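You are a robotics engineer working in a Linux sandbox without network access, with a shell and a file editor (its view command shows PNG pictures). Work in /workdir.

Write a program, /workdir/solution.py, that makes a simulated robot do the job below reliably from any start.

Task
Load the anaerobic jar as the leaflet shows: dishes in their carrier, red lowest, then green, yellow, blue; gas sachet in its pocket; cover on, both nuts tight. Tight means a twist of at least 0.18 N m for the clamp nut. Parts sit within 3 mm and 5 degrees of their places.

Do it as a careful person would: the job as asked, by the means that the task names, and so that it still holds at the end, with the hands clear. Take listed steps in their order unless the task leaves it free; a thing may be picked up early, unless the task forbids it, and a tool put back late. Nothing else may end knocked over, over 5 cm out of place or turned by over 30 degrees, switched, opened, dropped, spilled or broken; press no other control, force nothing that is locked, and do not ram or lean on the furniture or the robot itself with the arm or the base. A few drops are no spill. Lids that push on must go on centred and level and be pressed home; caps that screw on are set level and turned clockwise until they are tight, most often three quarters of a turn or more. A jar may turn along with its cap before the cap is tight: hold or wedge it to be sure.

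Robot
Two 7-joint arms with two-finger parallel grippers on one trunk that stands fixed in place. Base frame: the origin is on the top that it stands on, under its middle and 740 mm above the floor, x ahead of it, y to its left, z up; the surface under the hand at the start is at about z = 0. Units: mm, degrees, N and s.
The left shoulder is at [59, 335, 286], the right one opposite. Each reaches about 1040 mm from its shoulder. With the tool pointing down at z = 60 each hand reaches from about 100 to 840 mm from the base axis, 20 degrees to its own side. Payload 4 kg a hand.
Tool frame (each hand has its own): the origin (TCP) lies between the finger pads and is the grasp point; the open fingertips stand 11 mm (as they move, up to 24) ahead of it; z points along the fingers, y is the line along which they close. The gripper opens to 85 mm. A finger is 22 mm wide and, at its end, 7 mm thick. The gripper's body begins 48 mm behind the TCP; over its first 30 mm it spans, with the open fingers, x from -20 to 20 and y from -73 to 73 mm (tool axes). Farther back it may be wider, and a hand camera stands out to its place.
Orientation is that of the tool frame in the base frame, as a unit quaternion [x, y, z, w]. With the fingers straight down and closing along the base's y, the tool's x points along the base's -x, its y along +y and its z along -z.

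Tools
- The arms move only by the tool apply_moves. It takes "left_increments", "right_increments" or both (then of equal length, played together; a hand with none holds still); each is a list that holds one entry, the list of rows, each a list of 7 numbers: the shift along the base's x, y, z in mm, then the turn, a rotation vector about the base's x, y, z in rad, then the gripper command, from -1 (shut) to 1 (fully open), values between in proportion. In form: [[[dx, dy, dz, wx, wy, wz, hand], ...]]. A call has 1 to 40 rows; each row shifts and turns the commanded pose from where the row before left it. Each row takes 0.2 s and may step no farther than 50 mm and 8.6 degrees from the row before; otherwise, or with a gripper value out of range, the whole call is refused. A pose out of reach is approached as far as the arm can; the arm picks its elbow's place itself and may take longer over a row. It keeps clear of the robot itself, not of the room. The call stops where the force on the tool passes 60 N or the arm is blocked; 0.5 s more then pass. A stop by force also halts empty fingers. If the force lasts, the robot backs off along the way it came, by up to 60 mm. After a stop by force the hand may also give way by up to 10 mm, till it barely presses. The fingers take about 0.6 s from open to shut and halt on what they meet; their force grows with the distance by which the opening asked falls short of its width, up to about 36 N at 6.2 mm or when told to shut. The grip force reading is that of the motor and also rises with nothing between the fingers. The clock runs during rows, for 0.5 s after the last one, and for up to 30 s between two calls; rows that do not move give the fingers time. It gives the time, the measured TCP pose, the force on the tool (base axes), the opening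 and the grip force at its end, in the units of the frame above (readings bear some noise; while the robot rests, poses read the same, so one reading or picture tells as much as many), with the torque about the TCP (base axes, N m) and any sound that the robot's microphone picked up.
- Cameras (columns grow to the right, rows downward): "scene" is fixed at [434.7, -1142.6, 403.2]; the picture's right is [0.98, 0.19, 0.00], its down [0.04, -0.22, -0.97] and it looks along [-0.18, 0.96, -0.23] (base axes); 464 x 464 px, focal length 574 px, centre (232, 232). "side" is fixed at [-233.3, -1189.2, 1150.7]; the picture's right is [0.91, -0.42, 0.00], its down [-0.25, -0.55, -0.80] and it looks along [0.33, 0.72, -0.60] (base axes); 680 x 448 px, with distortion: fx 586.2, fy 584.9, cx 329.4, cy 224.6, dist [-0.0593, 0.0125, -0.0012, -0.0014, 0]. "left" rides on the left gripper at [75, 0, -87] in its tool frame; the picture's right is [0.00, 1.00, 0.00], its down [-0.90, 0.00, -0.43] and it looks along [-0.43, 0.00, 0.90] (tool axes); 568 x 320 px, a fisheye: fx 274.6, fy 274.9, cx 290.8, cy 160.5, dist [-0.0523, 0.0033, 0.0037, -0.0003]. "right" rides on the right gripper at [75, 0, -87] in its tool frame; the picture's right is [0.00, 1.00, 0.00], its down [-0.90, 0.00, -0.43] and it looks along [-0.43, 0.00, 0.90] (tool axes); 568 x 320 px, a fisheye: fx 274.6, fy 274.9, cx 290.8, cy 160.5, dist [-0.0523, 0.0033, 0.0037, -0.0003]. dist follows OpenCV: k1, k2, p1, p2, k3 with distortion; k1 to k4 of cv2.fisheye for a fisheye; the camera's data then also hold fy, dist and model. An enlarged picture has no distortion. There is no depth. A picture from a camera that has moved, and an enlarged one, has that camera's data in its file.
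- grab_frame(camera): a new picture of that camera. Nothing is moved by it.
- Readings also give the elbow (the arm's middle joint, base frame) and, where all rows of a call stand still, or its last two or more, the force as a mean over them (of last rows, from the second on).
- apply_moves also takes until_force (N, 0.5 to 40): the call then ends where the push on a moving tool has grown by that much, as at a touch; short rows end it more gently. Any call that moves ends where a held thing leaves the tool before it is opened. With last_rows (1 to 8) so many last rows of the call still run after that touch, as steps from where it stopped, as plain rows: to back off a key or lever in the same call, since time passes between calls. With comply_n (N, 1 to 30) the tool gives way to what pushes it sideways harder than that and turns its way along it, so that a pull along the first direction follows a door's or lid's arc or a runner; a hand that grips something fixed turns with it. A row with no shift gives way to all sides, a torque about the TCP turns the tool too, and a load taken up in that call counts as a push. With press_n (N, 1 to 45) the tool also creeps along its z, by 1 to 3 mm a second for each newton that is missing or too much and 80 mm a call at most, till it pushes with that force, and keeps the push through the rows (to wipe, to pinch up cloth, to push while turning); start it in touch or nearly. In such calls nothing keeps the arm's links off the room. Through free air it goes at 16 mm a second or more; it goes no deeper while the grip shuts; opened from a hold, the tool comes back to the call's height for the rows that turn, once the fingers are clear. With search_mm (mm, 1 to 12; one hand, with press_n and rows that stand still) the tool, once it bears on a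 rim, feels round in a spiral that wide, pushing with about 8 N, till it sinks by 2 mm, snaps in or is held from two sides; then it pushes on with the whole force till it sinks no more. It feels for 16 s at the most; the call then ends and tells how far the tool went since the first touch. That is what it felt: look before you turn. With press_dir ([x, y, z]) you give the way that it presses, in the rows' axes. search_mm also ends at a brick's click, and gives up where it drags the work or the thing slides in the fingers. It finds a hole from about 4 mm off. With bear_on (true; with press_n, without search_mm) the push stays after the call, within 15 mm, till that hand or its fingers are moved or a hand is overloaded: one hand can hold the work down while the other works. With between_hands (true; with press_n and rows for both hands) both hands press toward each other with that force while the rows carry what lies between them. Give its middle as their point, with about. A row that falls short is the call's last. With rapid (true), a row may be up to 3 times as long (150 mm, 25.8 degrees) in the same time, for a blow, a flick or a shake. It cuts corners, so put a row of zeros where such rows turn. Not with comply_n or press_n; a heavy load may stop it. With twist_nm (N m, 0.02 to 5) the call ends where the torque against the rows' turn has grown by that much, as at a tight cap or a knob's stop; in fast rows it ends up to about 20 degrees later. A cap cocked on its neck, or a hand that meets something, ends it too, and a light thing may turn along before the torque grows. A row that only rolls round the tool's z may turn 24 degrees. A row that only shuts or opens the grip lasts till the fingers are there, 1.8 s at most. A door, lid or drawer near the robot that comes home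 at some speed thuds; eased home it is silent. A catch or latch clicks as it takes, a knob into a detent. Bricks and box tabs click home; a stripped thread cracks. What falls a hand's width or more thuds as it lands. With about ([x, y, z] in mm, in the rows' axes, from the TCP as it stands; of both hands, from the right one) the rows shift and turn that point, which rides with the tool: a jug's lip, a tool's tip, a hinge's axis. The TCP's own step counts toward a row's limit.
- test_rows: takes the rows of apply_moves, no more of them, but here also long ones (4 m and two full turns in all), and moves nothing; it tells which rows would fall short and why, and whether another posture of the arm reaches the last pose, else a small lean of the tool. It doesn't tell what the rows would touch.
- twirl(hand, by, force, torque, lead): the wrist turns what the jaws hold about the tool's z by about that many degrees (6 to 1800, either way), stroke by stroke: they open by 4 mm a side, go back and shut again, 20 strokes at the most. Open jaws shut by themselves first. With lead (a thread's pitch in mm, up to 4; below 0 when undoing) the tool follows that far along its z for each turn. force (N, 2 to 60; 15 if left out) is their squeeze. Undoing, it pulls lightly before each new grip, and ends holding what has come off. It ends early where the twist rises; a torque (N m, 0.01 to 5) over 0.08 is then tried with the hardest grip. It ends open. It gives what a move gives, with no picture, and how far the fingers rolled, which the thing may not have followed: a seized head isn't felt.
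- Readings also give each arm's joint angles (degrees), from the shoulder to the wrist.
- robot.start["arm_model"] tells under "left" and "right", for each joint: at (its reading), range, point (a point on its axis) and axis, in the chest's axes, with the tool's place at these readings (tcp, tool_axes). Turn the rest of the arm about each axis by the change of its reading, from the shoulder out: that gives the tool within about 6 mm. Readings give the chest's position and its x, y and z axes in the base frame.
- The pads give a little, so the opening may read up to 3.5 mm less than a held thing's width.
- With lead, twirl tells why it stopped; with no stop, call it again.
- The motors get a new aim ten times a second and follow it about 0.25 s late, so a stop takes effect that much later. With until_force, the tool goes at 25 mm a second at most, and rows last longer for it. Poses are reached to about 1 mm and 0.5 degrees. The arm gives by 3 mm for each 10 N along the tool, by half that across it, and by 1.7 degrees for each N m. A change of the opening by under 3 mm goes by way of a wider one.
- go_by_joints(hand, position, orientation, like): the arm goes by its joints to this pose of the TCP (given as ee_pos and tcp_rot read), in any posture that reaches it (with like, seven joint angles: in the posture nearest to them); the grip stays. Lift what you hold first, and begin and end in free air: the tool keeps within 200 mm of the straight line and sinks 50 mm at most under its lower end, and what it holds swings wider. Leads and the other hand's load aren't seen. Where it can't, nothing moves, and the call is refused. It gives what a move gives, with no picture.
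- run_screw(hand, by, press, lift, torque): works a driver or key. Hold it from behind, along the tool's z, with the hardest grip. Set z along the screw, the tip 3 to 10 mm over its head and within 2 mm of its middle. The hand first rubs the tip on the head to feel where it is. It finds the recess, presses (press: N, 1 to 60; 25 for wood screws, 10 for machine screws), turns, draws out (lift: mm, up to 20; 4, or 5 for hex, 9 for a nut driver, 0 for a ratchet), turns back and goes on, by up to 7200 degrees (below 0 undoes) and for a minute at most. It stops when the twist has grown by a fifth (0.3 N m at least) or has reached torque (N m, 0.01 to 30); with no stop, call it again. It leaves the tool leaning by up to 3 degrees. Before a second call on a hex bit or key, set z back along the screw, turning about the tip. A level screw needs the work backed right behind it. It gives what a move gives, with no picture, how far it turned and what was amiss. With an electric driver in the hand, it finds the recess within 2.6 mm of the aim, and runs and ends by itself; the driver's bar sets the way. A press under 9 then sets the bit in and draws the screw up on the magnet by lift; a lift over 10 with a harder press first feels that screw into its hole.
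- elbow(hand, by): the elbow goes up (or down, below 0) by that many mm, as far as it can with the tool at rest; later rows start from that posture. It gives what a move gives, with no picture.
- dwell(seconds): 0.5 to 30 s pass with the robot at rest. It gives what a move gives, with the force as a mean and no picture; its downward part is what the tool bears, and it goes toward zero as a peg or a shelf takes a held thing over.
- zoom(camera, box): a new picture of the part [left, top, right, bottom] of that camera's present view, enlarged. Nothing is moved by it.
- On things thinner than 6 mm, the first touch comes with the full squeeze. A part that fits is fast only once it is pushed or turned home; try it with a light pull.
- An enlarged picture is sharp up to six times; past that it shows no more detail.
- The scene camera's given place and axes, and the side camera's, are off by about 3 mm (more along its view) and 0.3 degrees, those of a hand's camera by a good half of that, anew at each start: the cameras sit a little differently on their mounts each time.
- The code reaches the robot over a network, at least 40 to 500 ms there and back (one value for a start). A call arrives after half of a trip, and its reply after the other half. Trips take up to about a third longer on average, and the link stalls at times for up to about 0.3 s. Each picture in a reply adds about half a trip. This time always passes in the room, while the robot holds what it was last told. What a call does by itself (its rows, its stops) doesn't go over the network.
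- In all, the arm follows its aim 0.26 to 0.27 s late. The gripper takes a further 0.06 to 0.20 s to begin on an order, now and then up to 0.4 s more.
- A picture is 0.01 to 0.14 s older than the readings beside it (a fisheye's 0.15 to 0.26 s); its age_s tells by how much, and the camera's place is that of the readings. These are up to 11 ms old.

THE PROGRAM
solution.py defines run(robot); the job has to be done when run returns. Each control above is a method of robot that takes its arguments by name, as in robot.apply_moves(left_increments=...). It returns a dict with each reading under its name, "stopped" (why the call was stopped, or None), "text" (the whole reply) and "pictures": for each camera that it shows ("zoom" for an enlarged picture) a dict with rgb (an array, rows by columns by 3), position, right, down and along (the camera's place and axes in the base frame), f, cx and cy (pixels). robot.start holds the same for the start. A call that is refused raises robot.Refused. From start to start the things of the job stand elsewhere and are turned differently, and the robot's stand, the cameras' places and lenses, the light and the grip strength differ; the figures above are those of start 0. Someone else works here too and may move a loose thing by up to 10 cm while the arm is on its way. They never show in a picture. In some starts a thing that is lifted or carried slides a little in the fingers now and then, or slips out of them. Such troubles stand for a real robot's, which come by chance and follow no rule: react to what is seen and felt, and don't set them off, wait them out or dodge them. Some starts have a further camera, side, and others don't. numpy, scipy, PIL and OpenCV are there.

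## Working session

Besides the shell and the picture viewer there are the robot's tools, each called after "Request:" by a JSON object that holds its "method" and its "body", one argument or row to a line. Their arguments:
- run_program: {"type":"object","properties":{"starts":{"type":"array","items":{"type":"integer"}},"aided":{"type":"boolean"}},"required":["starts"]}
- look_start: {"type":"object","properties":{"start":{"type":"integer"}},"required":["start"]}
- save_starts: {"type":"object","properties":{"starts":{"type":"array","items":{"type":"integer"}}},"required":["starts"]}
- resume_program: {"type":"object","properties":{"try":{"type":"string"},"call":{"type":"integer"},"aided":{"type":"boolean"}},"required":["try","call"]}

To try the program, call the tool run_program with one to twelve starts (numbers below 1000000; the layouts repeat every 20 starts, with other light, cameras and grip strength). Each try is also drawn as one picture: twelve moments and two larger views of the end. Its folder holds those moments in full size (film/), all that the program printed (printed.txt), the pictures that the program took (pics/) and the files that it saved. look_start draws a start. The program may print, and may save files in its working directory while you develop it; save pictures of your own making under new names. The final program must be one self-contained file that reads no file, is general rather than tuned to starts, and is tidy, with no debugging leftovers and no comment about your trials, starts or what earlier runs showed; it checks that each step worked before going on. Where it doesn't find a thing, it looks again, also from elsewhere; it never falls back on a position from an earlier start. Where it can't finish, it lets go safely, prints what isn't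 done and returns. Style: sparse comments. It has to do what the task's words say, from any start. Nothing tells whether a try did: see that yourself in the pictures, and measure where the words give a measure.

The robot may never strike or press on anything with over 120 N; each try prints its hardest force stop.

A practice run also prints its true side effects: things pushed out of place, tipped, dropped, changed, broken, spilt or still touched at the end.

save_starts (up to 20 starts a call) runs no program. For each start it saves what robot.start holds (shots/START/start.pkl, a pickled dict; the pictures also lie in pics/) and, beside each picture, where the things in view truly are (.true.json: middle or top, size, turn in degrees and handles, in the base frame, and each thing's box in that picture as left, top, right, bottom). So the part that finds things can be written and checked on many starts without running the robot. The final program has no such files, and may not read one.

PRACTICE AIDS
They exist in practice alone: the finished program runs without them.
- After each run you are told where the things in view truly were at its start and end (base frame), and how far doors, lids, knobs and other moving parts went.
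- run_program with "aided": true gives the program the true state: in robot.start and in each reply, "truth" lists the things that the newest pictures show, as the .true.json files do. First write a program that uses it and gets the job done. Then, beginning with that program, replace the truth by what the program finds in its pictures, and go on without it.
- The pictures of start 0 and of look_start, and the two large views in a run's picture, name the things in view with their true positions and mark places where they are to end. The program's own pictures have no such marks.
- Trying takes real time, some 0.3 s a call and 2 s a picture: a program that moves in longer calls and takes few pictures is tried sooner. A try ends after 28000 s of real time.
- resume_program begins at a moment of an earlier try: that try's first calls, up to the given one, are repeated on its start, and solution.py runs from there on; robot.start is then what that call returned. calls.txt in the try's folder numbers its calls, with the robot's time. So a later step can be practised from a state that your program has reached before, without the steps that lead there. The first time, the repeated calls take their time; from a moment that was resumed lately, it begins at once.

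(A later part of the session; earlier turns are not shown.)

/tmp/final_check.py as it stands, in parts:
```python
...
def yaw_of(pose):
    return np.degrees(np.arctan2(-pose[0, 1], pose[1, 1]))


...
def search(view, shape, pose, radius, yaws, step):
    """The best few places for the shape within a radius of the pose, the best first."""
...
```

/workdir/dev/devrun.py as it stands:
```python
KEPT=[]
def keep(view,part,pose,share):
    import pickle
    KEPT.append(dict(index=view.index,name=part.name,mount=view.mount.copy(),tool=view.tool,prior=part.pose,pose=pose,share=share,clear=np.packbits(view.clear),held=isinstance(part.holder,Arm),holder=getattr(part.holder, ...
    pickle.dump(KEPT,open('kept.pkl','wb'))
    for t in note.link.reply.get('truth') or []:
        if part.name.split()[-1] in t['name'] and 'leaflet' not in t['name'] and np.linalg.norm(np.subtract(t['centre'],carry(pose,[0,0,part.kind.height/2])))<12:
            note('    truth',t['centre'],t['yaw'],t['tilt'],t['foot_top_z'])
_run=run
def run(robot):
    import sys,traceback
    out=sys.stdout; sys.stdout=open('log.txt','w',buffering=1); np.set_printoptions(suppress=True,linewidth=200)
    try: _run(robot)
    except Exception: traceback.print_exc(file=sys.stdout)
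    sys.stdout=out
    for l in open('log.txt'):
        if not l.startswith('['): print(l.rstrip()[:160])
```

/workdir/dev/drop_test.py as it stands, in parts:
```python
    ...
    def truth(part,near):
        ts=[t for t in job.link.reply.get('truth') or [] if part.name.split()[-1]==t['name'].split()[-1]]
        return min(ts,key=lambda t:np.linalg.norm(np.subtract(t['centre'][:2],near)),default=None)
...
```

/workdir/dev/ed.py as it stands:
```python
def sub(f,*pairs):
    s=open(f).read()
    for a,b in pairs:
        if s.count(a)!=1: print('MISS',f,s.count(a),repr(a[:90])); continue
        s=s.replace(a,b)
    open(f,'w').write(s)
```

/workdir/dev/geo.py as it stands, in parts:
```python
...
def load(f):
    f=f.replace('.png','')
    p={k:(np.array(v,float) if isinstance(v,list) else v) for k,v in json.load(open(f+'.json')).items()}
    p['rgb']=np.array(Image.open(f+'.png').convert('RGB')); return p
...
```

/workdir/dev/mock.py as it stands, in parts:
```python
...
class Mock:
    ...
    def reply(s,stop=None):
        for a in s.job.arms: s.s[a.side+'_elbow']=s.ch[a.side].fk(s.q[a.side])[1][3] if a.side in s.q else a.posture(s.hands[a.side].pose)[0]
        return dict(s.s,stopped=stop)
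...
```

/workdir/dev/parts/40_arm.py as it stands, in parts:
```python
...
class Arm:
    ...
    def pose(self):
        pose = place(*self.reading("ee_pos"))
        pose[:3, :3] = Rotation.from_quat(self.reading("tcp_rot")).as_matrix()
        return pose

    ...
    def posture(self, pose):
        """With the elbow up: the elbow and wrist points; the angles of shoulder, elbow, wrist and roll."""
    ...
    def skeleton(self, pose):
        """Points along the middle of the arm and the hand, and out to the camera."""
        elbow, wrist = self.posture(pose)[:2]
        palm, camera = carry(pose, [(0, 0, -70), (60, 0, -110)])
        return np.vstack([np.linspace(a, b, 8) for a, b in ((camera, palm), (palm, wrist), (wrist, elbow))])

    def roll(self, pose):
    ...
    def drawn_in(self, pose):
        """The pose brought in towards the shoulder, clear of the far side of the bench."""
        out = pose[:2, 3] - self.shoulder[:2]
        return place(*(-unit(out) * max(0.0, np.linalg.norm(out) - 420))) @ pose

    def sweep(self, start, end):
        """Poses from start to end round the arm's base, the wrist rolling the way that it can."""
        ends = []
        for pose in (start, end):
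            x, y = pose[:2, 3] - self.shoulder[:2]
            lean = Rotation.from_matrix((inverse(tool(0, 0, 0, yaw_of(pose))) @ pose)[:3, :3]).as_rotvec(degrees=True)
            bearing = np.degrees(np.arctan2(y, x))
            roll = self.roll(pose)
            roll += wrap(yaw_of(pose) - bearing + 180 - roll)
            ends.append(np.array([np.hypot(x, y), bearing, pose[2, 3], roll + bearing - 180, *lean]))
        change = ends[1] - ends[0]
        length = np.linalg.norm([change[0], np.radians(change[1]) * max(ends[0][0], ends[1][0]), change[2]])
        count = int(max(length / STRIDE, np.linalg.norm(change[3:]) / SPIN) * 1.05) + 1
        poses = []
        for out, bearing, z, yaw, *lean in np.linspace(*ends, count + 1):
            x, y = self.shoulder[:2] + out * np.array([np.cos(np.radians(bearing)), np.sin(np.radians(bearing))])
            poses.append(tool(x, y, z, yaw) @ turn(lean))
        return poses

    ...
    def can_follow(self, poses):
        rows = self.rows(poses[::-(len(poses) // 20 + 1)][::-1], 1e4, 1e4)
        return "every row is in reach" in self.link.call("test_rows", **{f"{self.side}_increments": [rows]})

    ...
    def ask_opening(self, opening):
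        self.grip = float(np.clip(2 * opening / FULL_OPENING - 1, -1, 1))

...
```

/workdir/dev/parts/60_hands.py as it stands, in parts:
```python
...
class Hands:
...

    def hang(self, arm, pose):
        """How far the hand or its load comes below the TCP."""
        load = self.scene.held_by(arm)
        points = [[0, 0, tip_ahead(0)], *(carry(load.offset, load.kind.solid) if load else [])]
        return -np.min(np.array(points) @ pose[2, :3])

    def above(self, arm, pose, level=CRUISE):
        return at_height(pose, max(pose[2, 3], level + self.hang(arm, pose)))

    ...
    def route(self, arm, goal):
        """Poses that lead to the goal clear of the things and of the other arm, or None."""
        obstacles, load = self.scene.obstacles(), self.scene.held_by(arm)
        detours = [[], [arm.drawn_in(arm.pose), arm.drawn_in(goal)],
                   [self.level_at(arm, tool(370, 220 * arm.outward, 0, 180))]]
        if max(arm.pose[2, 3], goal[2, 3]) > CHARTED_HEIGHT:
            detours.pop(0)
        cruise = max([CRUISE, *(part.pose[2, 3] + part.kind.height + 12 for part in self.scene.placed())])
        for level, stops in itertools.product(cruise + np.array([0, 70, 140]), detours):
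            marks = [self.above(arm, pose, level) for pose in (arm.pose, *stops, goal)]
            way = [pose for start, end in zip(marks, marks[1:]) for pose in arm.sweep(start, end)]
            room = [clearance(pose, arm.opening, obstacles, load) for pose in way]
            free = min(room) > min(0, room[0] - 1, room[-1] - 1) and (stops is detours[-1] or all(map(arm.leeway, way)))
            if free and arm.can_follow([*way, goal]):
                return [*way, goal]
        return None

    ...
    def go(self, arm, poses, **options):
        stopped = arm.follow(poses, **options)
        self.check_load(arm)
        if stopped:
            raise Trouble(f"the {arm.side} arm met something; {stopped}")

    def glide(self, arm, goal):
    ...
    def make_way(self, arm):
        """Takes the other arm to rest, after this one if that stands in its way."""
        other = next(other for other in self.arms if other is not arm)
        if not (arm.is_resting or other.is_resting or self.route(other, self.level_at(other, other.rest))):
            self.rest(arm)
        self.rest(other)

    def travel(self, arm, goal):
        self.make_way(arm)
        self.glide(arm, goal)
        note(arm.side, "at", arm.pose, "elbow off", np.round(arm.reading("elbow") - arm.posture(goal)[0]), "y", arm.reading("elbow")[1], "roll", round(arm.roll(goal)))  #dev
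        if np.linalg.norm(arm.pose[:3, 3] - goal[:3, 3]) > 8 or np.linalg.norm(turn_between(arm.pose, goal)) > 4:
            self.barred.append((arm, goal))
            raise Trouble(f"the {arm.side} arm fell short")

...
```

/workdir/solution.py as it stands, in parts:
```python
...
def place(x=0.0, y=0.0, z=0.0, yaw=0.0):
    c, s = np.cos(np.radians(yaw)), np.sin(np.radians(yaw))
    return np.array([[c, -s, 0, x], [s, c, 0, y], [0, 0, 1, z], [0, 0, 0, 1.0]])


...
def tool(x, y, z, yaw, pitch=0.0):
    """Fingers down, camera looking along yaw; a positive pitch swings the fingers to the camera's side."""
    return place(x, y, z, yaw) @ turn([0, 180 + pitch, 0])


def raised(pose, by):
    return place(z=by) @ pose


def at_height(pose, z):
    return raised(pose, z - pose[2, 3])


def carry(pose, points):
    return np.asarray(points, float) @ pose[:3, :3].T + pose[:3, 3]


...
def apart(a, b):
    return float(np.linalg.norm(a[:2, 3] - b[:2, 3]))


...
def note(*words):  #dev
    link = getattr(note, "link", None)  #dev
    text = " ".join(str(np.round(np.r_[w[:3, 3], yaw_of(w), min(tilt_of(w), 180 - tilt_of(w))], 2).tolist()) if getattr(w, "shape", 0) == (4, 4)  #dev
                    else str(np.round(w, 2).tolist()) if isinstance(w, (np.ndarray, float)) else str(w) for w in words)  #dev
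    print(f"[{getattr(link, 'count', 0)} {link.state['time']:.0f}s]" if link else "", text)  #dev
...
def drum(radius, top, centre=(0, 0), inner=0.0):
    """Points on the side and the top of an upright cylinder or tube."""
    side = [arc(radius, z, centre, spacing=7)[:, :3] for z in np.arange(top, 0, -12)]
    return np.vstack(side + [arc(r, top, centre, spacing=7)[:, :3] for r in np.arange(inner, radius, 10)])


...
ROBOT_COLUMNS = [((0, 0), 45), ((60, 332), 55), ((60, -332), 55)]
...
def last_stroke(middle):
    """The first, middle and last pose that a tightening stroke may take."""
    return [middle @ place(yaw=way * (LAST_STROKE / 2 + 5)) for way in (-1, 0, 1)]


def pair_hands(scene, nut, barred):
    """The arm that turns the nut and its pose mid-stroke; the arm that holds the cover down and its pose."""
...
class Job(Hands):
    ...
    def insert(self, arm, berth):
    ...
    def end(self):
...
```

```bash
cd /workdir/runs/034_start117; cut -c1-520 log.txt
```

```text
[0 1216s] left [531.5, -78.1, 159.0, 171.05, 0.0] [53.5, 51.7, 30.9, 57.3, -24.5, 76.5, -18.1] [258.7, 69.4, 542.9] (array([303.3, 119.4, 556.9]), array([531.5, -78.1, 468.5]), np.float64(49.89047089815994), np.float64(56.43961819230706), np.float64(73.66991090950827), np.float64(31.930538989415258))
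[0 1216s] right [390.5, -70.4, 167.3, -25.62, 35.29] [70.9, 25.4, 10.3, 116.3, 45.1, 46.4, 58.6] [123.6, -159.9, 664.7] (array([ 140.9, -169. ,  666.1]), array([228.8,   5.8, 419.9]), np.float64(25.354582066981312), np.float64(116.16519986149555), np.float64(49.604402414720965), np.float64(56.06567116139743))
   TEST 18 right hand would fall short: row 6, 7, 8, 9, 10, 11, 12, 13, 14, 15, 16, 17, 18 (row 6: the arm would meet the other arm; short by 18.0 mm and 6.0 degrees; another posture of the arm reaches the last pose)
   TEST 22 right hand would fall short: row 6, 7, 8, 9, 10, 11, 12, 13, 14, 15, 16, 17, 18, 19, 20, 21, 22 (row 6: the arm would meet the other arm; short by 14.0 mm and 14.0 degrees; another posture of the arm reaches the last pose)
   TEST 18 right hand would fall short: row 2, 3, 4, 5, 6, 7, 8, 9, 10, 11, 12, 13, 14, 15, 16, 17, 18 (row 2: the arm would meet the other arm; short by 32.0 mm and 0.0 degrees; another posture of the arm reaches the last pose)
   TEST 21 right hand would fall short: row 1, 2, 3, 4, 5, 6, 7, 8, 9, 10, 11, 12, 13, 14, 15, 16, 17, 18, 19, 20, 21 (row 1: the arm would meet the other arm; short by 5.0 mm and 0.0 degrees; another posture of the arm reaches the last pose)
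   TEST 18 right hand would fall short: row 1, 2, 3, 4, 5, 6, 7, 8, 9, 10, 11, 12, 13, 14, 15, 16, 17, 18 (row 1: the arm would meet the other arm; short by 15.0 mm and 0.0 degrees; another posture of the arm reaches the last pose)
   TEST 21 right hand would fall short: row 1, 2, 3, 4, 5, 6, 7, 8, 9, 10, 11, 12, 13, 14, 15, 16, 17, 18, 19, 20, 21 (row 1: the arm would meet the other arm; short by 15.0 mm and 0.0 degrees; another posture of the arm reaches the last pose)
[6 1216s] helper False
   TEST 16 every row is in reach
[7 1216s] worker True
[8 1219s] left [534.1, -80.1, 192.6, 149.87, 0.11] [51.0, 50.0, 26.1, 52.7, -19.9, 80.7, -0.2] [269.9, 81.2, 554.0] (array([300.1, 122.1, 561.9]), array([533.5, -79.9, 502.1]), np.float64(49.00336155627067), np.float64(51.95268028641957), np.float64(78.94085025312856), np.float64(10.765446416848917))
[8 1219s] right [390.3, -70.5, 167.2, -25.66, 35.31] [70.9, 25.4, 10.3, 116.3, 45.1, 46.4, 58.5] [123.6, -159.9, 664.7] (array([ 141. , -168.6,  665.9]), array([228.7,   6.3, 419.8]), np.float64(25.41240411524253), np.float64(116.1049147003407), np.float64(49.72471222891943), np.float64(56.10816870544353))
   TEST 18 right hand would fall short: row 6, 7, 8, 9, 10, 11, 12, 13, 14, 15, 16, 17, 18 (row 6: the arm would meet the other arm; short by 8.0 mm and 2.0 degrees; another posture of the arm reaches the last pose)
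   TEST 22 right hand would fall short: row 7, 8, 9, 10, 11, 12, 13, 14, 15, 16, 17, 18, 19, 20, 21, 22 (row 7: the arm would meet the other arm; short by 19.0 mm and 19.0 degrees; another posture of the arm reaches the last pose)
   TEST 18 right hand would fall short: row 2, 3, 4, 5, 6, 7, 8, 9, 10, 11, 12, 13, 14, 15, 16, 17, 18 (row 2: the arm would meet the other arm; short by 11.0 mm and 0.0 degrees; another posture of the arm reaches the last pose)
   TEST 21 right hand would fall short: row 2, 3, 4, 5, 6, 7, 8, 9, 10, 11, 12, 13, 14, 15, 16, 17, 18, 19, 20, 21 (row 2: the arm would meet the other arm; short by 31.0 mm and 3.0 degrees; another posture of the arm reaches the last pose)
   TEST 18 right hand would fall short: row 2, 3, 4, 5, 6, 7, 8, 9, 10, 11, 12, 13, 14, 15, 16, 17, 18 (row 2: the arm would meet the other arm; short by 57.0 mm and 0.0 degrees; another posture of the arm reaches the last pose)
   TEST 21 right hand would fall short: row 2, 3, 4, 5, 6, 7, 8, 9, 10, 11, 12, 13, 14, 15, 16, 17, 18, 19, 20, 21 (row 2: the arm would meet the other arm; short by 57.0 mm and 0.0 degrees; another posture of the arm reaches the last pose)
[14 1219s] helper False
   TEST 16 every row is in reach
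[15 1219s] worker True
[17 1222s] match second nut pic 1 [532.77, -78.39, 128.05, -169.12, 0.0] share 0.97 [0.97, 0.97, 0.97, 0.67] 0 was [533.53, -78.68, 127.8, -175.73, 0.0]
[17 1222s] height 1.05
   TEST 18 right hand would fall short: row 6, 7, 8, 9, 10, 11, 12, 13, 14, 15, 16, 17, 18 (row 6: the arm would meet the other arm; short by 8.0 mm and 2.0 degrees; another posture of the arm reaches the last pose)
   TEST 22 right hand would fall short: row 7, 8, 9, 10, 11, 12, 13, 14, 15, 16, 17, 18, 19, 20, 21, 22 (row 7: the arm would meet the other arm; short by 19.0 mm and 19.0 degrees; another posture of the arm reaches the last pose)
   TEST 18 right hand would fall short: row 2, 3, 4, 5, 6, 7, 8, 9, 10, 11, 12, 13, 14, 15, 16, 17, 18 (row 2: the arm would meet the other arm; short by 11.0 mm and 0.0 degrees; another posture of the arm reaches the last pose)
   TEST 21 right hand would fall short: row 2, 3, 4, 5, 6, 7, 8, 9, 10, 11, 12, 13, 14, 15, 16, 17, 18, 19, 20, 21 (row 2: the arm would meet the other arm; short by 31.0 mm and 3.0 degrees; another posture of the arm reaches the last pose)
   TEST 18 right hand would fall short: row 2, 3, 4, 5, 6, 7, 8, 9, 10, 11, 12, 13, 14, 15, 16, 17, 18 (row 2: the arm would meet the other arm; short by 57.0 mm and 0.0 degrees; another posture of the arm reaches the last pose)
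   TEST 21 right hand would fall short: row 2, 3, 4, 5, 6, 7, 8, 9, 10, 11, 12, 13, 14, 15, 16, 17, 18, 19, 20, 21 (row 2: the arm would meet the other arm; short by 57.0 mm and 0.0 degrees; another posture of the arm reaches the last pose)
   TEST 16 every row is in reach
[27 1231s]    elbow left [-16.84, 121.92, -12.94] -> [-13.77, 89.54, -6.28] roll -17.62
   TEST 18 every row is in reach
[34 1244s]    elbow right [-15.4, -85.32, -5.9] -> [-7.25, -41.08, -3.02] roll 17.57
[35 1245s] left [279.5, 400.0, 399.9, -179.77, 0.23]
[35 1245s] right [279.9, -400.4, 400.6, -180.0, 0.34]
```

```bash
cd /workdir/dev; cat > /tmp/e.py <<'EOF'
from ed import sub
sub('parts/40_arm.py',
('''    def sweep(self, start, end):
''','''    def swung_out(self, pose):
        """The pose turned about the shoulder, away from the other arm."""
        return place(*self.shoulder[:2], 0, 25 * self.outward) @ place(*-self.shoulder[:2]) @ pose

    def sweep(self, start, end):
'''))
sub('parts/60_hands.py',
('''            detours.pop(0)
''','''            detours.pop(0)
        if not self.other(arm).is_resting:
            detours.insert(0, [arm.drawn_in(arm.swung_out(min(arm.pose, goal, key=lambda pose: pose[2, 3])))])
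'''),
('''    def hang(self, arm, pose):
''','''    def other(self, arm):
        return next(other for other in self.arms if other is not arm)

    def hang(self, arm, pose):
'''),
('''        other = next(other for other in self.arms if other is not arm)
        if not (arm''','''        other = self.other(arm)
        if not (arm'''))
EOF
PYTHONPATH=. python3 /tmp/e.py; cat > entry_test.py <<'EOF'
def run(robot):
    import sys,traceback,pickle,json
    sys.stdout=open('log.txt','w',buffering=1); np.set_printoptions(suppress=True,linewidth=200,precision=1)
    now=dict(robot.start); T=json.load(open('/workdir/dev/truth.json'))
    class R:
        start=pickle.load(open('/workdir/shots/17/start.pkl','rb'))
        def __getattr__(s,n): return getattr(robot,n)
    job=Job(R()); job.link.state.update(now); L,Rt=job.arms; s=job.scene
    L.ask_opening(36); Rt.ask_opening(0)
    real=place(450.76,-84.86,0,-175.73); s.jar.offset=real; s.stand.offset=place(299,-164,0,-103)
    for p,b in s.berths.items(): p.holder,p.offset,p.seated=b.receiver,b.seats[0].copy(),True
    s.nuts[1].offset=place(-83,0,127.8)
    leaf=carry(place(682,-107,0,-88),[(x,-99+150*t,15+265*t) for x in np.arange(-215,216,10) for t in np.linspace(0,1,30)])
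    cols=np.vstack([drum(r,330,at) for at,r in ROBOT_COLUMNS]); s.surroundings=np.vstack([leaf,cols])
    def ways(arm,goal):
        low=min(arm.pose,goal,key=lambda p:p[2,3]); out=''
        for stops in ([arm.drawn_in(arm.swung_out(low))],[arm.drawn_in(arm.pose),arm.drawn_in(goal)],[tool(370,220*arm.outward,0,180)]):
            marks=[job.above(arm,p,166) for p in (arm.pose,*stops,goal)]
            way=[p for a,b in zip(marks,marks[1:]) for p in arm.sweep(a,b)]
            out+='Y' if arm.can_follow([*way,goal]) else 'n' if 'other arm' in job.link.reply['text'] else '?'
        return out
    try:
        note('exit',ways(Rt,Rt.rest)); job.go(L,[raised(L.pose,35)],step=8); job.make_way(L); job.end()
        for i in range(20):
            J=T[str(i)]['jar']; s.jar.offset=place(min(J[0],455),J[1],0,J[2])
            for nut in s.nuts:
                try:
                    arm,grip,helper,press=pair_hands(s,nut,[]); info=pair_hands.info
                    arm.ask_opening(36); job.travel(arm,at_height(grip,194))
                    goal=raised(press,12); w=ways(helper,goal); line=[i,s.jar.pose,arm.side,grip,press,info,'entry',w]
                    if apart(goal,real)>130 and 'Y' in w:
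                        helper.ask_opening(0); job.glide(helper,goal)
                        line+=['err',float(np.linalg.norm((helper.pose-goal)[:3,3])),'stroke',arm.can_follow(last_stroke(grip)),'exit',ways(helper,helper.rest),ways(arm,arm.rest)]
                        job.make_way(arm)
                    note('RESULT',*line)
                except Trouble as t: note('RESULT',i,'trouble',t); job.end()
        job.end()
    except Exception: traceback.print_exc(file=sys.stdout)
EOF
cat parts/*.py devrun.py entry_test.py > ../solution.py; python3 -m py_compile ../solution.py
```

```text
(no output)
```

Request:
{"method": "resume_program", "body": {
  "try": "033_start117",
  "call": 761
}}

```text
start 117: the program ran to its end; ended at 2421 s after 924 calls; force stops 0; side effects: none; picture: runs/035_start117/film.png
truly, at the start (base frame, mm): anaerobic jar middle [449.0, -83.0, 69.0], turned -173.0 degrees; dish carrier middle [404.0, 321.0, 50.0], turned -78.0 degrees; culture dish middle [208.0, 411.0, 8.0], turned -125.0 degrees; culture dish middle [288.0, -47.0, 8.0], turned 90.0 degrees; culture dish middle [268.0, 205.0, 8.0], turned -89.0 degrees; culture dish middle [62.0, -112.0, 8.0], turned -34.0 degrees; gas sachet middle [299.0, -164.0, 53.0], turned -103.0 degrees; jar cover middle [461.0, -306.0, 18.0], turned -83.0 degrees; clamp nut middle [391.0, 221.0, 9.0], turned -22.0 degrees; clamp nut middle [178.0, -295.0, 9.0], turned 102.0 degrees; sachet stand middle [299.0, -164.0, 15.0], turned -103.0 degrees; jar leaflet middle [682.0, -107.0, 133.0], turned -88.0 degrees
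truly, at the end (base frame, mm): anaerobic jar middle [450.0, -84.0, 69.0], turned -176.0 degrees; dish carrier middle [449.0, -75.0, 58.0], turned -175.0 degrees; culture dish middle [449.0, -72.0, 19.0], turned -175.0 degrees; culture dish middle [449.0, -73.0, 33.0], turned -175.0 degrees; culture dish middle [449.0, -72.0, 48.0], turned -176.0 degrees; culture dish middle [449.0, -73.0, 63.0], turned -175.0 degrees; gas sachet middle [452.0, -122.0, 56.0], turned 4.0 degrees; jar cover middle [451.0, -84.0, 136.0], turned 4.0 degrees; clamp nut middle [533.0, -78.0, 136.0], turned 161.0 degrees; clamp nut middle [367.0, -91.0, 136.0], turned -12.0 degrees; float bell middle [370.0, -460.0, 18.0], turned -90.0 degrees; silicone bung middle [290.0, -540.0, 16.0], turned -90.0 degrees
```

```bash
cd /workdir/runs/035_start117; grep "RESULT\|exit\|STOP\|Trace\|Error\|While" log.txt | sed 's/, 0.0\]/]/g; s/\.0,/,/g' | cut -c1-220
```

```text
[3 1216s] exit Ynn
[42 1272s] RESULT 0 [371, 59, 0, 155.0] right [295.78, 94.08, 157.1, -60.0] [431.62, 58.28, 153.15, -145, 35.0] [0.89, 0.88, 0.62] entry YYY err 0.92 stroke True exit YYY YYY
[77 1321s] RESULT 0 [371, 59, 0, 155.0] left [446.22, 23.92, 157.1, 120.0] [307.92, 66.47, 153.15, 5, 35.0] [0.89, 0.87, 0.88] entry YYn err 1.56 stroke True exit YYn YYY
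[102 1352s] RESULT 1 [367, 107, 0, 70.0] left [395.39, 184.99, 157.1, -150.0] [365.05, 43.51, 153.15, 100, 35.0] [0.89, 0.86, 0.87] entry YYY err 1.01 stroke True exit YYY YYY
[137 1397s] RESULT 1 [367, 107, 0, 70.0] right [338.61, 29.01, 157.1, 150.0] [368.95, 170.49, 153.15, -80, 35.0] [0.75, 0.87, 0.76] entry YYY err 1.05 stroke True exit YYY YYY
[143 1404s] RESULT 2 [381, -76, 0, 176.0] right [298.2, -70.21, 157.1, -60.0] [440.76, -86.19, 153.15, -154, 35.0] [0.86, 0.87, 0.76] entry YYY
[170 1438s] RESULT 2 [381, -76, 0, 176.0] right [463.8, -81.79, 157.1, -150.0] [319.43, -91.63, 153.15, 26, 35.0] [0.89, 0.87, 0.88] entry YYn err 0.69 stroke True exit YYn YYY
[175 1444s] RESULT 3 [348, -30, 0, -172.0] right [265.81, -41.55, 157.1, -60.0] [411.38, -34.16, 153.15, -172, 35.0] [0.89, 0.86, 0.85] entry YYY
[180 1450s] RESULT 3 [348, -30, 0, -172.0] right [430.19, -18.45, 157.1, -150.0] [291.03, -58.09, 153.15, 38, 35.0] [0.89, 0.87, 0.88] entry nnn
[202 1475s] RESULT 4 [444, 69, 0, 177.0] right [361.11, 73.34, 157.1, -60.0] [505.28, 85.7, 153.15, -153, 35.0] [0.89, 0.86, 0.73] entry YYY err 0.82 stroke True exit YYY YYY
[239 1529s] RESULT 4 [444, 69, 0, 177.0] left [526.89, 64.66, 157.1, -150.0] [382.72, 52.3, 153.15, 27, 35.0] [0.89, 0.87, 0.88] entry YYY err 0.47 stroke True exit YYY YYY
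[274 1574s] RESULT 5 [349, 13, 0, -84.0] right [357.68, -69.55, 157.1, 150.0] [329.63, 73.49, 153.15, -84, 35.0] [0.88, 0.86, 0.94] entry YYY err 1.65 stroke True exit YYY YYY
[287 1591s] RESULT 5 [349, 13, 0, -84.0] left [340.32, 95.55, 157.1, -150.0] [342.63, -50.2, 153.15, 96, 35.0] [0.89, 0.86, 0.87] entry YYY
[306 1619s]    STOP apply_moves stopped in row 4 (left hand): the arm was blocked (forearm on something outside); the commanded pose is now th
[306 1619s] RESULT 6 trouble the left arm met something; stopped in row 4 (left hand): the arm was blocked (forearm on something outside); the commanded pose is now the measured one
[345 1669s] RESULT 6 [436, 204, 0, -51.0] left [383.77, 268.5, 157.1, -120.0] [458.51, 144.6, 153.15, 99, 35.0] [0.88, 0.87, 0.86] entry YYY err 0.18 stroke True exit YYY YYY
[379 1712s] RESULT 7 [360, 50, 0, -90.0] right [360, -33, 157.1, 150.0] [347.06, 112.19, 153.15, -90, 35.0] [0.84, 0.86, 0.92] entry YYY err 1.37 stroke True exit YYY YYY
[391 1728s] RESULT 7 [360, 50, 0, -90.0] left [360, 133, 157.1, -150.0] [347.06, -12.19, 153.15, 90, 35.0] [0.89, 0.86, 0.92] entry YYY
[426 1772s] RESULT 8 [300, 86, 0, -93.0] right [295.66, 3.11, 157.1, 150.0] [316.18, 147.42, 153.15, -93, 35.0] [0.72, 0.86, 0.82] entry YYY err 1.77 stroke True exit YYY YYY
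[460 1815s] RESULT 8 [300, 86, 0, -93.0] left [304.34, 168.89, 157.1, -150.0] [283.82, 24.58, 153.15, 87, 35.0] [0.89, 0.86, 0.93] entry YYY err 1.84 stroke True exit YYY YYY
[493 1857s] RESULT 9 [455, 85, 0, -95.0] right [447.77, 2.32, 157.1, 150.0] [447.53, 148.08, 153.15, -95, 35.0] [0.88, 0.86, 0.88] entry YYY err 0.98 stroke True exit YYY YYY
[505 1874s] RESULT 9 [455, 85, 0, -95.0] left [462.23, 167.68, 157.1, -150.0] [436.69, 24.18, 153.15, 85, 35.0] [0.89, 0.86, 0.94] entry YYY
[537 1916s] RESULT 10 [427, 9, 0, -88.0] right [429.9, -73.95, 157.1, 150.0] [411.9, 70.7, 153.15, -88, 35.0] [0.89, 0.86, 0.93] entry YYY err 1.2 stroke True exit YYY YYY
[549 1933s] RESULT 10 [427, 9, 0, -88.0] left [424.1, 91.95, 157.1, -150.0] [409.23, -51.98, 153.15, 62, 35.0] [0.89, 0.87, 0.88] entry YYY
[583 1978s] RESULT 11 [331, -30, 0, -88.0] right [333.9, -112.95, 157.1, 150.0] [315.9, 31.7, 153.15, -88, 35.0] [0.89, 0.86, 0.93] entry YYY err 1.34 stroke True exit YYY YYY
[619 2021s] RESULT 11 [331, -30, 0, -88.0] left [328.1, 52.95, 157.1, -150.0] [320.24, -92.6, 153.15, 92, 35.0] [0.82, 0.86, 0.91] entry YYY err 1.65 stroke True exit YYY YYY
[631 2038s] RESULT 12 [318, -47, 0, 24.0] right [393.82, -13.24, 157.1, -150.0] [266.45, -84.12, 153.15, 24, 35.0] [0.89, 0.86, 0.94] entry nnn
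[645 2060s] RESULT 12 [318, -47, 0, 24.0] left [242.18, -80.76, 157.1, 60.0] [378.49, -66.37, 153.15, 174, 35.0] [0.89, 0.87, 0.75] entry YYY
[681 2107s] RESULT 13 [321, 37, 0, -89.0] right [322.45, -45.99, 157.1, 150.0] [332.85, 99.4, 153.15, -89, 35.0] [0.8, 0.86, 0.86] entry YYY err 2.01 stroke True exit YYY YYY
[715 2148s] RESULT 13 [321, 37, 0, -89.0] left [319.55, 119.99, 157.1, -150.0] [309.15, -25.4, 153.15, 91, 35.0] [0.89, 0.86, 0.91] entry YYY err 0.9 stroke True exit YYY YYY
[750 2192s] RESULT 14 [425, 134, 0, -89.0] right [426.45, 51.01, 157.1, 150.0] [410.98, 195.95, 153.15, -89, 35.0] [0.82, 0.86, 0.92] entry YYY err 1.15 stroke True exit YYY YYY
[784 2236s] RESULT 14 [425, 134, 0, -89.0] left [423.55, 216.99, 157.1, -150.0] [413.15, 71.6, 153.15, 91, 35.0] [0.89, 0.86, 0.91] entry YYY err 1.3 stroke True exit YYY YYY
[789 2239s] RESULT 15 [381, 25, 0, 112.0] left [349.91, 101.96, 157.1, -150.0] [385.16, -38.38, 153.15, 82, 35.0] [0.89, 0.86, 0.73] entry YYY
[822 2282s] RESULT 15 [381, 25, 0, 112.0] right [412.09, -51.96, 157.1, 150.0] [376.84, 88.38, 153.15, -98, 35.0] [0.89, 0.87, 0.88] entry YYY err 1.61 stroke True exit YYY YYY
[835 2301s] RESULT 16 [326, -7, 0, 172.0] left [243.81, 4.55, 157.1, 60.0] [389.38, -2.84, 153.15, 172, 35.0] [0.89, 0.86, 0.85] entry YYY
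[840 2306s] RESULT 16 [326, -7, 0, 172.0] left [408.19, -18.55, 157.1, 150.0] [269.03, 21.09, 153.15, -38, 35.0] [0.89, 0.87, 0.88] entry nnn
[853 2326s] RESULT 17 [449, -83, 0, -173.0] right [366.62, -93.12, 157.1, -60.0] [509.61, -81.6, 153.15, -143, 35.0] [0.74, 0.87, 0.64] entry YYY
[858 2332s] RESULT 17 [449, -83, 0, -173.0] right [531.38, -72.88, 157.1, -150.0] [386.7, -70.61, 153.15, -23, 35.0] [0.89, 0.87, 0.88] entry YYY
[884 2364s] RESULT 18 [361, -16, 0, -5.0] right [443.68, -23.23, 157.1, -150.0] [297.92, -23.47, 153.15, -5, 35.0] [0.89, 0.86, 0.94] entry YYY err 0.68 stroke True exit YYY YYY
[897 2383s] RESULT 18 [361, -16, 0, -5.0] left [278.32, -8.77, 157.1, 60.0] [424.08, -8.53, 153.15, 175, 35.0] [0.89, 0.86, 0.86] entry YYY
[912 2403s] RESULT 19 [398, -47, 0, 170.0] right [316.26, -32.59, 157.1, -60.0] [460.86, -37.89, 153.15, -160, 35.0] [0.88, 0.86, 0.81] entry YYY
[918 2410s] RESULT 19 [398, -47, 0, 170.0] right [479.74, -61.41, 157.1, 180.0] [335.14, -56.11, 153.15, 20, 35.0] [0.89, 0.87, 0.88] entry YYY
```

```bash
cd /workdir/runs/035_start117; grep -n "" log.txt | sed -n '/\[274 /,/\[345 /p' | cut -c1-260; sed -n '286,322p' calls.txt | tr '\n' ';'; grep -c elbow log.txt
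```

```text
40:[274 1574s] RESULT 5 [349.0, 13.0, 0.0, -84.0, 0.0] right [357.68, -69.55, 157.1, 150.0, 0.0] [329.63, 73.49, 153.15, -84.0, 35.0] [0.88, 0.86, 0.94] entry YYY err 1.65 stroke True exit YYY YYY
41:[274 1574s] pair_hands [0.89, 0.86, 0.87]
42:[284 1591s] left at [339.3, 98.2, 194.6, -150.34, 0.26] elbow off [12.0, 13.0, 2.0] y 270.9 roll 70
43:[287 1591s] RESULT 5 [349.0, 13.0, 0.0, -84.0, 0.0] left [340.32, 95.55, 157.1, -150.0, 0.0] [342.63, -50.2, 153.15, 96.0, 35.0] [0.89, 0.86, 0.87] entry YYY
44:[287 1591s] pair_hands [0.89, 0.86, 0.8]
45:[297 1609s] right at [488.6, 140.7, 193.8, -179.89, 0.36] elbow off [16.0, -10.0, -3.0] y -99.7 roll -48
46:[306 1619s]    STOP apply_moves stopped in row 4 (left hand): the arm was blocked (forearm on something outside); the commanded pose is now th
47:[306 1619s] RESULT 6 trouble the left arm met something; stopped in row 4 (left hand): the arm was blocked (forearm on something outside); the commanded pose is now the measured one
48:[316 1635s] pair_hands [0.88, 0.87, 0.86]
49:[321 1643s] left at [382.0, 269.5, 193.4, -119.9, 0.11] elbow off [-1.0, 2.0, -1.0] y 317.0 roll 71
50:[345 1669s] RESULT 6 [436.0, 204.0, 0.0, -51.0, 0.0] left [383.77, 268.5, 157.1, -120.0, 0.0] [458.51, 144.6, 153.15, 99.0, 35.0] [0.88, 0.87, 0.86] entry YYY err 0.18 stroke True exit YYY YYY
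286 396.4 s test_rows;287 399.4 s apply_moves;288 399.5 s zoom;289 400.5 s apply_moves;290 402.7 s apply_moves;291 403.7 s apply_moves;292 404.9 s apply_moves;293 406.8 s apply_moves;294 409.4 s apply_moves;295 411.2 s apply_moves;296 412.2 s apply_moves;297 413.7 s apply_moves;298 415.9 s apply_moves;299 416.0 s zoom;300 417.3 s test_rows;301 421.5 s apply_moves;302 421.7 s zoom;303 422.8 s apply_moves;304 424.3 s apply_moves;305 425.5 s apply_moves;306 427.2 s apply_moves;307 428.5 s apply_moves;308 428.6 s test_rows;309 433.2 s apply_moves;310 436.1 s apply_moves;311 436.2 s zoom;312 438.3 s apply_moves;313 439.7 s apply_moves;314 441.2 s apply_moves;315 442.2 s apply_moves;316 443.7 s apply_moves;317 443.8 s test_rows;318 447.7 s apply_moves;319 447.8 s zoom;320 449.0 s apply_moves;321 450.4 s apply_moves;322 451.6 s apply_moves;48
```

View /workdir/runs/035_start117/film.png

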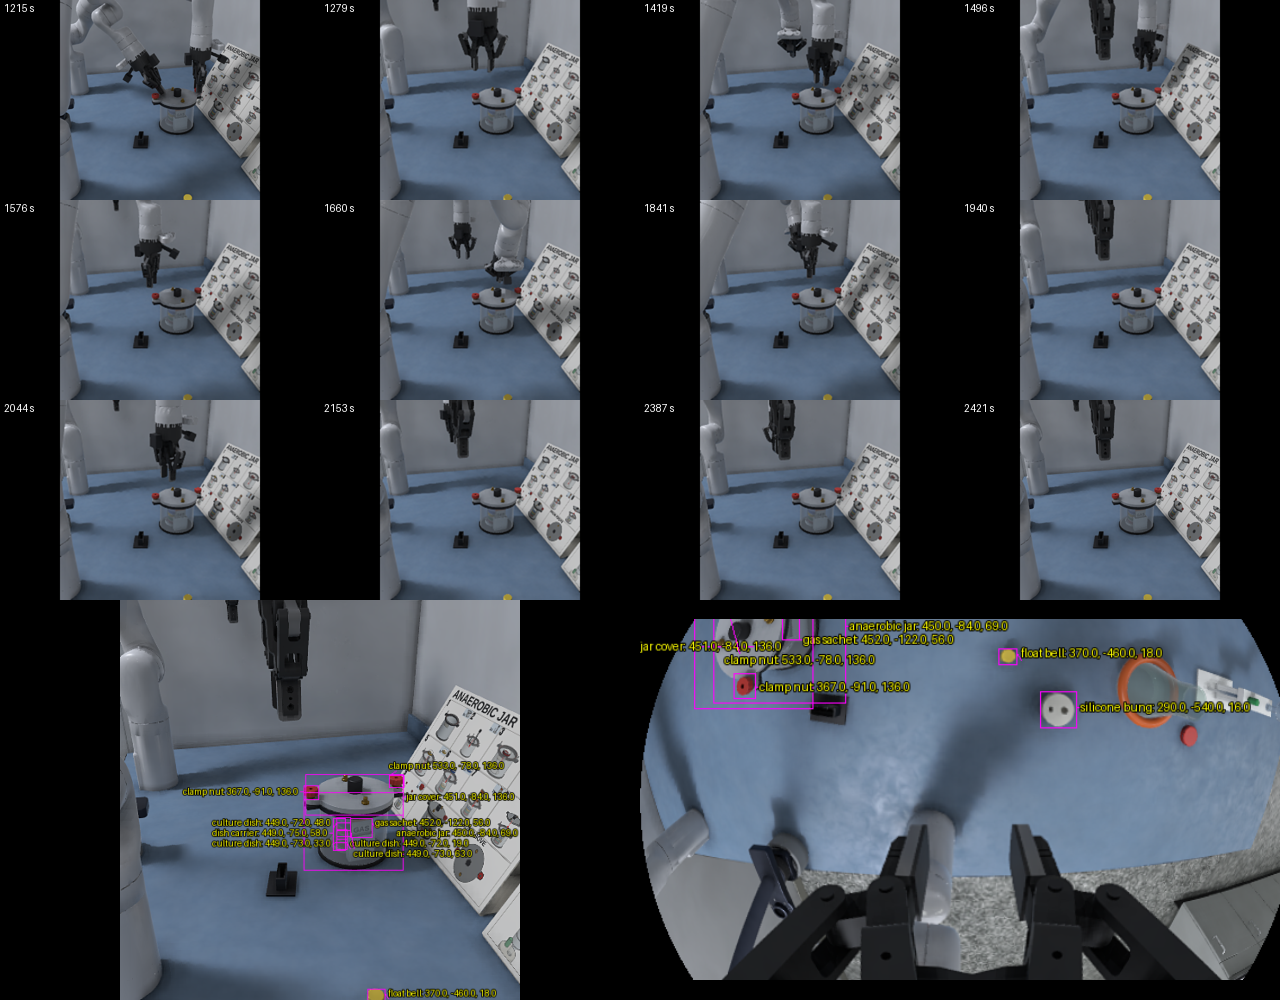

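```bash
cd /workdir/dev; cat > /tmp/g.py <<'EOF'
import re,pickle,sys,numpy as np
exec(''.join(open(f'/workdir/dev/parts/{n}').read() for n in sorted(__import__('os').listdir('/workdir/dev/parts')) if n.endswith('.py')))
class R: start=pickle.load(open('/workdir/shots/17/start.pkl','rb'))
job=Job(R()); A={a.side:a for a in job.arms}
def upper(a,p): return np.linspace(a.posture(p)[0],a.shoulder,12)
for l in open('/workdir/runs/035_start117/log.txt'):
    m=re.search(r'RESULT (\d+) (\[.*?\]) (\w+) (\[.*?\]) (\[.*?\]) (\[.*?\]) entry (\w+)',l)
    if not m: continue
    i,J,side,g,p,info,e=m.groups(); g,p=eval(g),eval(p); a=A[side]; h=job.other(a)
    G,P=tool(*g[:4]),tool(*p[:4],-35)
    body=np.vstack([a.skeleton(x) for x in last_stroke(G)]); d=lambda u,v: round(cKDTree(u).query(v)[0].min())
    print(i,side,e,'gap',d(body,h.skeleton(P)),'worker upper',d(upper(a,G),h.skeleton(P)),'helper upper',d(upper(h,P),body),'wrist',h.posture(P)[1].round(),'swung',h.posture(h.drawn_in(h.swung_out(P)))[1].round())
EOF
python3 /tmp/g.py
```

```text
0 right YYY gap 169 worker upper 412 helper upper 176 wrist [577. 160. 407.] swung [561. 402. 407.]
0 left YYn gap 183 worker upper 215 helper upper 349 wrist [131.  51. 407.] swung [245. -41. 407.]
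1 left YYY gap 183 worker upper 453 helper upper 468 wrist [ 396. -131.  407.] swung [ 392. -319.  407.]
1 right YYY gap 177 worker upper 508 helper upper 370 wrist [338. 345. 407.] swung [306. 461. 407.]
2 right YYY gap 177 worker upper 463 helper upper 231 wrist [600.  -8. 407.] swung [560. 307. 407.]
2 right YYn gap 183 worker upper 118 helper upper 310 wrist [ 160. -169.  407.] swung [299. -39. 407.]
3 right YYY gap 182 worker upper 453 helper upper 215 wrist [587.  -9. 407.] swung [601. 276. 407.]
3 right nnn gap 183 worker upper 107 helper upper 274 wrist [ 151. -167.  407.] swung [327. -64. 407.]
4 right YYY gap 175 worker upper 435 helper upper 182 wrist [663. 166. 407.] swung [588. 442. 407.]
4 left YYY gap 183 worker upper 290 helper upper 410 wrist [225. -28. 407.] swung [ 264. -160.  407.]
5 right YYY gap 187 worker upper 509 helper upper 443 wrist [311. 250. 407.] swung [321. 364. 407.]
5 left YYY gap 183 worker upper 507 helper upper 438 wrist [ 361. -227.  407.] swung [ 377. -364.  407.]
6 left YYY gap 182 worker upper 467 helper upper 459 wrist [486. -31. 407.] swung [ 392. -323.  407.]
7 right YYY gap 185 worker upper 513 helper upper 416 wrist [347. 290. 407.] swung [337. 415. 407.]
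7 left YYY gap 185 worker upper 479 helper upper 465 wrist [ 347. -190.  407.] swung [ 372. -327.  407.]
8 right YYY gap 180 worker upper 520 helper upper 368 wrist [325. 325. 407.] swung [303. 437. 407.]
8 left YYY gap 186 worker upper 417 helper upper 480 wrist [ 275. -153.  407.] swung [ 329. -260.  407.]
9 right YYY gap 184 worker upper 501 helper upper 410 wrist [463. 325. 407.] swung [419. 496. 407.]
9 left YYY gap 186 worker upper 484 helper upper 473 wrist [ 421. -153.  407.] swung [ 370. -352.  407.]
10 right YYY gap 186 worker upper 501 helper upper 449 wrist [406. 248. 407.] swung [391. 405. 407.]
10 left YYY gap 183 worker upper 482 helper upper 465 wrist [ 326. -209.  407.] swung [ 327. -339.  407.]
11 right YYY gap 186 worker upper 478 helper upper 456 wrist [310. 209. 407.] swung [337. 326. 407.]
11 left YYY gap 185 worker upper 520 helper upper 417 wrist [ 326. -270.  407.] swung [ 327. -388.  407.]
12 right nnn gap 187 worker upper 121 helper upper 279 wrist [ 104. -156.  407.] swung [272. -65. 407.]
12 left YYY gap 176 worker upper 399 helper upper 159 wrist [555. -85. 407.] swung [ 612. -317.  407.]
13 right YYY gap 183 worker upper 521 helper upper 410 wrist [330. 277. 407.] swung [327. 396. 407.]
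13 left YYY gap 185 worker upper 472 helper upper 454 wrist [ 312. -203.  407.] swung [ 342. -321.  407.]
14 right YYY gap 186 worker upper 501 helper upper 392 wrist [408. 373. 407.] swung [357. 516. 407.]
14 left YYY gap 185 worker upper 462 helper upper 477 wrist [ 416. -106.  407.] swung [ 372. -324.  407.]
15 left YYY gap 175 worker upper 513 helper upper 443 wrist [ 360. -214.  407.] swung [ 365. -357.  407.]
15 right YYY gap 183 worker upper 502 helper upper 433 wrist [402. 264. 407.] swung [397. 415. 407.]
16 left YYY gap 182 worker upper 439 helper upper 210 wrist [565. -28. 407.] swung [ 604. -284.  407.]
16 left nnn gap 183 worker upper 132 helper upper 274 wrist [129. 130. 407.] swung [317.  58. 407.]
17 right YYY gap 170 worker upper 482 helper upper 259 wrist [651.  25. 407.] swung [544. 361. 407.]
17 right YYY gap 183 worker upper 266 helper upper 398 wrist [223.  -1. 407.] swung [261. 141. 407.]
18 right YYY gap 187 worker upper 257 helper upper 374 wrist [121.  -8. 407.] swung [253.  53. 407.]
18 left YYY gap 182 worker upper 430 helper upper 184 wrist [601. -24. 407.] swung [ 617. -300.  407.]
19 right YYY gap 180 worker upper 455 helper upper 209 wrist [628.  23. 407.] swung [586. 329. 407.]
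19 right YYY gap 183 worker upper 161 helper upper 330 wrist [ 168. -117.  407.] swung [300.  -3. 407.]
```

```bash
cd /workdir/dev; cat > /tmp/e.py <<'EOF'
from ed import sub
sub('parts/40_arm.py',
('''    def swung_out(self, pose):
        """The pose turned about the shoulder, away from the other arm."""
        return place(*self.shoulder[:2], 0, 25 * self.outward) @ place(*-self.shoulder[:2]) @ pose

''',''),
('''        return np.vstack([np.linspace(a, b, 8) for a, b in ((camera, palm), (palm, wrist), (wrist, elbow))])
''','''        joints = [camera, palm, wrist, elbow, self.shoulder]
        return np.vstack([np.linspace(a, b, 8) for a, b in zip(joints, joints[1:])])
'''))
sub('parts/60_hands.py',
('''        if not self.other(arm).is_resting:
            detours.insert(0, [arm.drawn_in(arm.swung_out(min(arm.pose, goal, key=lambda pose: pose[2, 3])))])
''',''),
('''    def other(self, arm):
        return next(other for other in self.arms if other is not arm)

''',''),
('''        other = self.other(arm)
''','''        other = next(other for other in self.arms if other is not arm)
'''))
EOF
PYTHONPATH=. python3 /tmp/e.py; cat > /tmp/g.py <<'EOF'
import re,pickle,sys,json,numpy as np
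exec(''.join(open(f'/workdir/dev/parts/{n}').read() for n in sorted(__import__('os').listdir('/workdir/dev/parts')) if n.endswith('.py')))
def note(*a): pass
T=json.load(open('/workdir/dev/truth.json'))
for i in range(20):
    class R: start=pickle.load(open(f'/workdir/shots/{i}/start.pkl','rb'))
    job=Job(R()); s=job.scene; J=T[str(i)]['jar']; s.jar.offset=place(*J[:2],0,J[2])
    for p,b in s.berths.items(): p.holder,p.offset,p.seated=b.receiver,b.seats[0].copy(),True
    s.nuts[1].offset=place(-83,0,127.8); Lf=T[str(i)].get('leaflet',[710,0,-90])
    s.surroundings=np.vstack([carry(place(*Lf[:2],0,Lf[2]),[(x,-99+150*t,15+265*t) for x in np.arange(-215,216,10) for t in np.linspace(0,1,30)]),*[drum(r,330,at) for at,r in ROBOT_COLUMNS]])
    for nut in s.nuts:
        a,G,h,P=pair_hands(s,nut,[])
        way=h.sweep(h.rest,h.drawn_in(raised(P,40)))+h.sweep(h.drawn_in(raised(P,40)),raised(P,40))
        tree=cKDTree(a.skeleton(at_height(G,193)))
        print(i,a.side,G[:2,3].round(),round(yaw_of(G)),P[:2,3].round(),round(yaw_of(P)),pair_hands.info,'wrist',h.posture(P)[1].round(),'way gap',round(min(tree.query(h.skeleton(w))[0].min() for w in way)))
EOF
python3 /tmp/g.py
```

```text
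0 right [296.  94.] -60 [432.  58.] -145 [0.89 0.88 0.62] wrist [577. 160. 407.] way gap 137
0 left [446.  24.] 120 [308.  66.] 5 [0.89 0.87 0.88] wrist [131.  51. 407.] way gap 141
1 left [395. 185.] -150 [365.  44.] 100 [0.89 0.86 0.87] wrist [ 396. -131.  407.] way gap 183
1 right [339.  29.] 150 [369. 170.] -80 [0.75 0.87 0.76] wrist [338. 345. 407.] way gap 183
2 right [298. -70.] -60 [441. -86.] -154 [0.86 0.87 0.76] wrist [600.  -8. 407.] way gap 131
2 right [464. -82.] -150 [322. -52.] -34 [0.89 0.87 0.88] wrist [175.  47. 407.] way gap 183
3 right [266. -42.] -60 [411. -34.] -172 [0.89 0.86 0.85] wrist [587.  -9. 407.] way gap 147
3 right [430. -18.] -150 [285. -19.] -22 [0.89 0.87 0.88] wrist [121.  48. 407.] way gap 147
4 right [361.  73.] -60 [505.  86.] -153 [0.89 0.86 0.73] wrist [663. 166. 407.] way gap 127
4 left [527.  65.] -150 [383.  52.] 27 [0.89 0.87 0.88] wrist [225. -28. 407.] way gap 183
5 right [358. -70.] 150 [330.  73.] -84 [0.88 0.86 0.94] wrist [311. 250. 407.] way gap 186
5 left [340.  96.] -150 [343. -50.] 96 [0.89 0.86 0.87] wrist [ 361. -227.  407.] way gap 186
6 right [488. 139.] 180 [413. 263.] -81 [0.89 0.86 0.8 ] wrist [386. 439. 407.] way gap 183
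6 left [384. 269.] -120 [459. 145.] 99 [0.88 0.87 0.86] wrist [486. -31. 407.] way gap 183
7 right [360. -33.] 150 [347. 112.] -90 [0.84 0.86 0.92] wrist [347. 290. 407.] way gap 186
7 left [360. 133.] -150 [347. -12.] 90 [0.89 0.86 0.92] wrist [ 347. -190.  407.] way gap 186
8 right [296.   3.] 150 [316. 147.] -93 [0.72 0.86 0.82] wrist [325. 325. 407.] way gap 186
8 left [304. 169.] -150 [284.  25.] 87 [0.89 0.86 0.93] wrist [ 275. -153.  407.] way gap 186
9 right [452.   2.] 150 [452. 148.] -95 [0.89 0.86 0.88] wrist [467. 325. 407.] way gap 186
9 left [466. 168.] -150 [434.  27.] 55 [0.89 0.87 0.88] wrist [ 332. -119.  407.] way gap 183
10 right [430. -74.] 150 [412.  71.] -88 [0.89 0.86 0.93] wrist [406. 248. 407.] way gap 186
10 left [424.  92.] -150 [409. -52.] 62 [0.89 0.87 0.88] wrist [ 326. -209.  407.] way gap 183
11 right [ 334. -113.] 150 [316.  32.] -88 [0.89 0.86 0.93] wrist [310. 209. 407.] way gap 186
11 left [328.  53.] -150 [320. -93.] 92 [0.82 0.86 0.91] wrist [ 326. -270.  407.] way gap 186
12 right [394. -13.] -150 [255. -53.] -6 [0.89 0.86 0.88] wrist [ 78. -35. 407.] way gap 102
12 right [242. -81.] -60 [381. -41.] 174 [0.89 0.87 0.71] wrist [558. -59. 407.] way gap 160
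13 right [322. -46.] 150 [333.  99.] -89 [0.8  0.86 0.86] wrist [330. 277. 407.] way gap 186
13 left [320. 120.] -150 [309. -25.] 91 [0.89 0.86 0.91] wrist [ 312. -203.  407.] way gap 186
14 right [426.  51.] 150 [411. 196.] -89 [0.82 0.86 0.92] wrist [408. 373. 407.] way gap 186
14 left [424. 217.] -150 [413.  72.] 91 [0.89 0.86 0.91] wrist [ 416. -106.  407.] way gap 186
15 left [350. 102.] -150 [385. -38.] 82 [0.89 0.86 0.73] wrist [ 360. -214.  407.] way gap 183
15 right [412. -52.] 150 [377.  88.] -98 [0.89 0.87 0.88] wrist [402. 264. 407.] way gap 183
16 left [244.   5.] 60 [389.  -3.] 172 [0.89 0.86 0.85] wrist [565. -28. 407.] way gap 161
16 right [408. -19.] -150 [263. -18.] 22 [0.89 0.87 0.88] wrist [ 99. -85. 407.] way gap 89
17 right [367. -93.] -60 [510. -82.] -143 [0.74 0.87 0.64] wrist [651.  25. 407.] way gap 137
17 right [531. -73.] -150 [387. -71.] -23 [0.89 0.87 0.88] wrist [223.  -1. 407.] way gap 183
18 right [444. -23.] -150 [298. -23.] -5 [0.89 0.86 0.94] wrist [121.  -8. 407.] way gap 142
18 left [278.  -9.] 60 [424.  -9.] 175 [0.89 0.86 0.87] wrist [601. -24. 407.] way gap 145
19 right [316. -33.] -60 [461. -38.] -160 [0.88 0.86 0.81] wrist [628.  23. 407.] way gap 128
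19 left [480. -61.] 120 [339. -23.] -10 [0.89 0.86 0.94] wrist [164.   7. 407.] way gap 104
```

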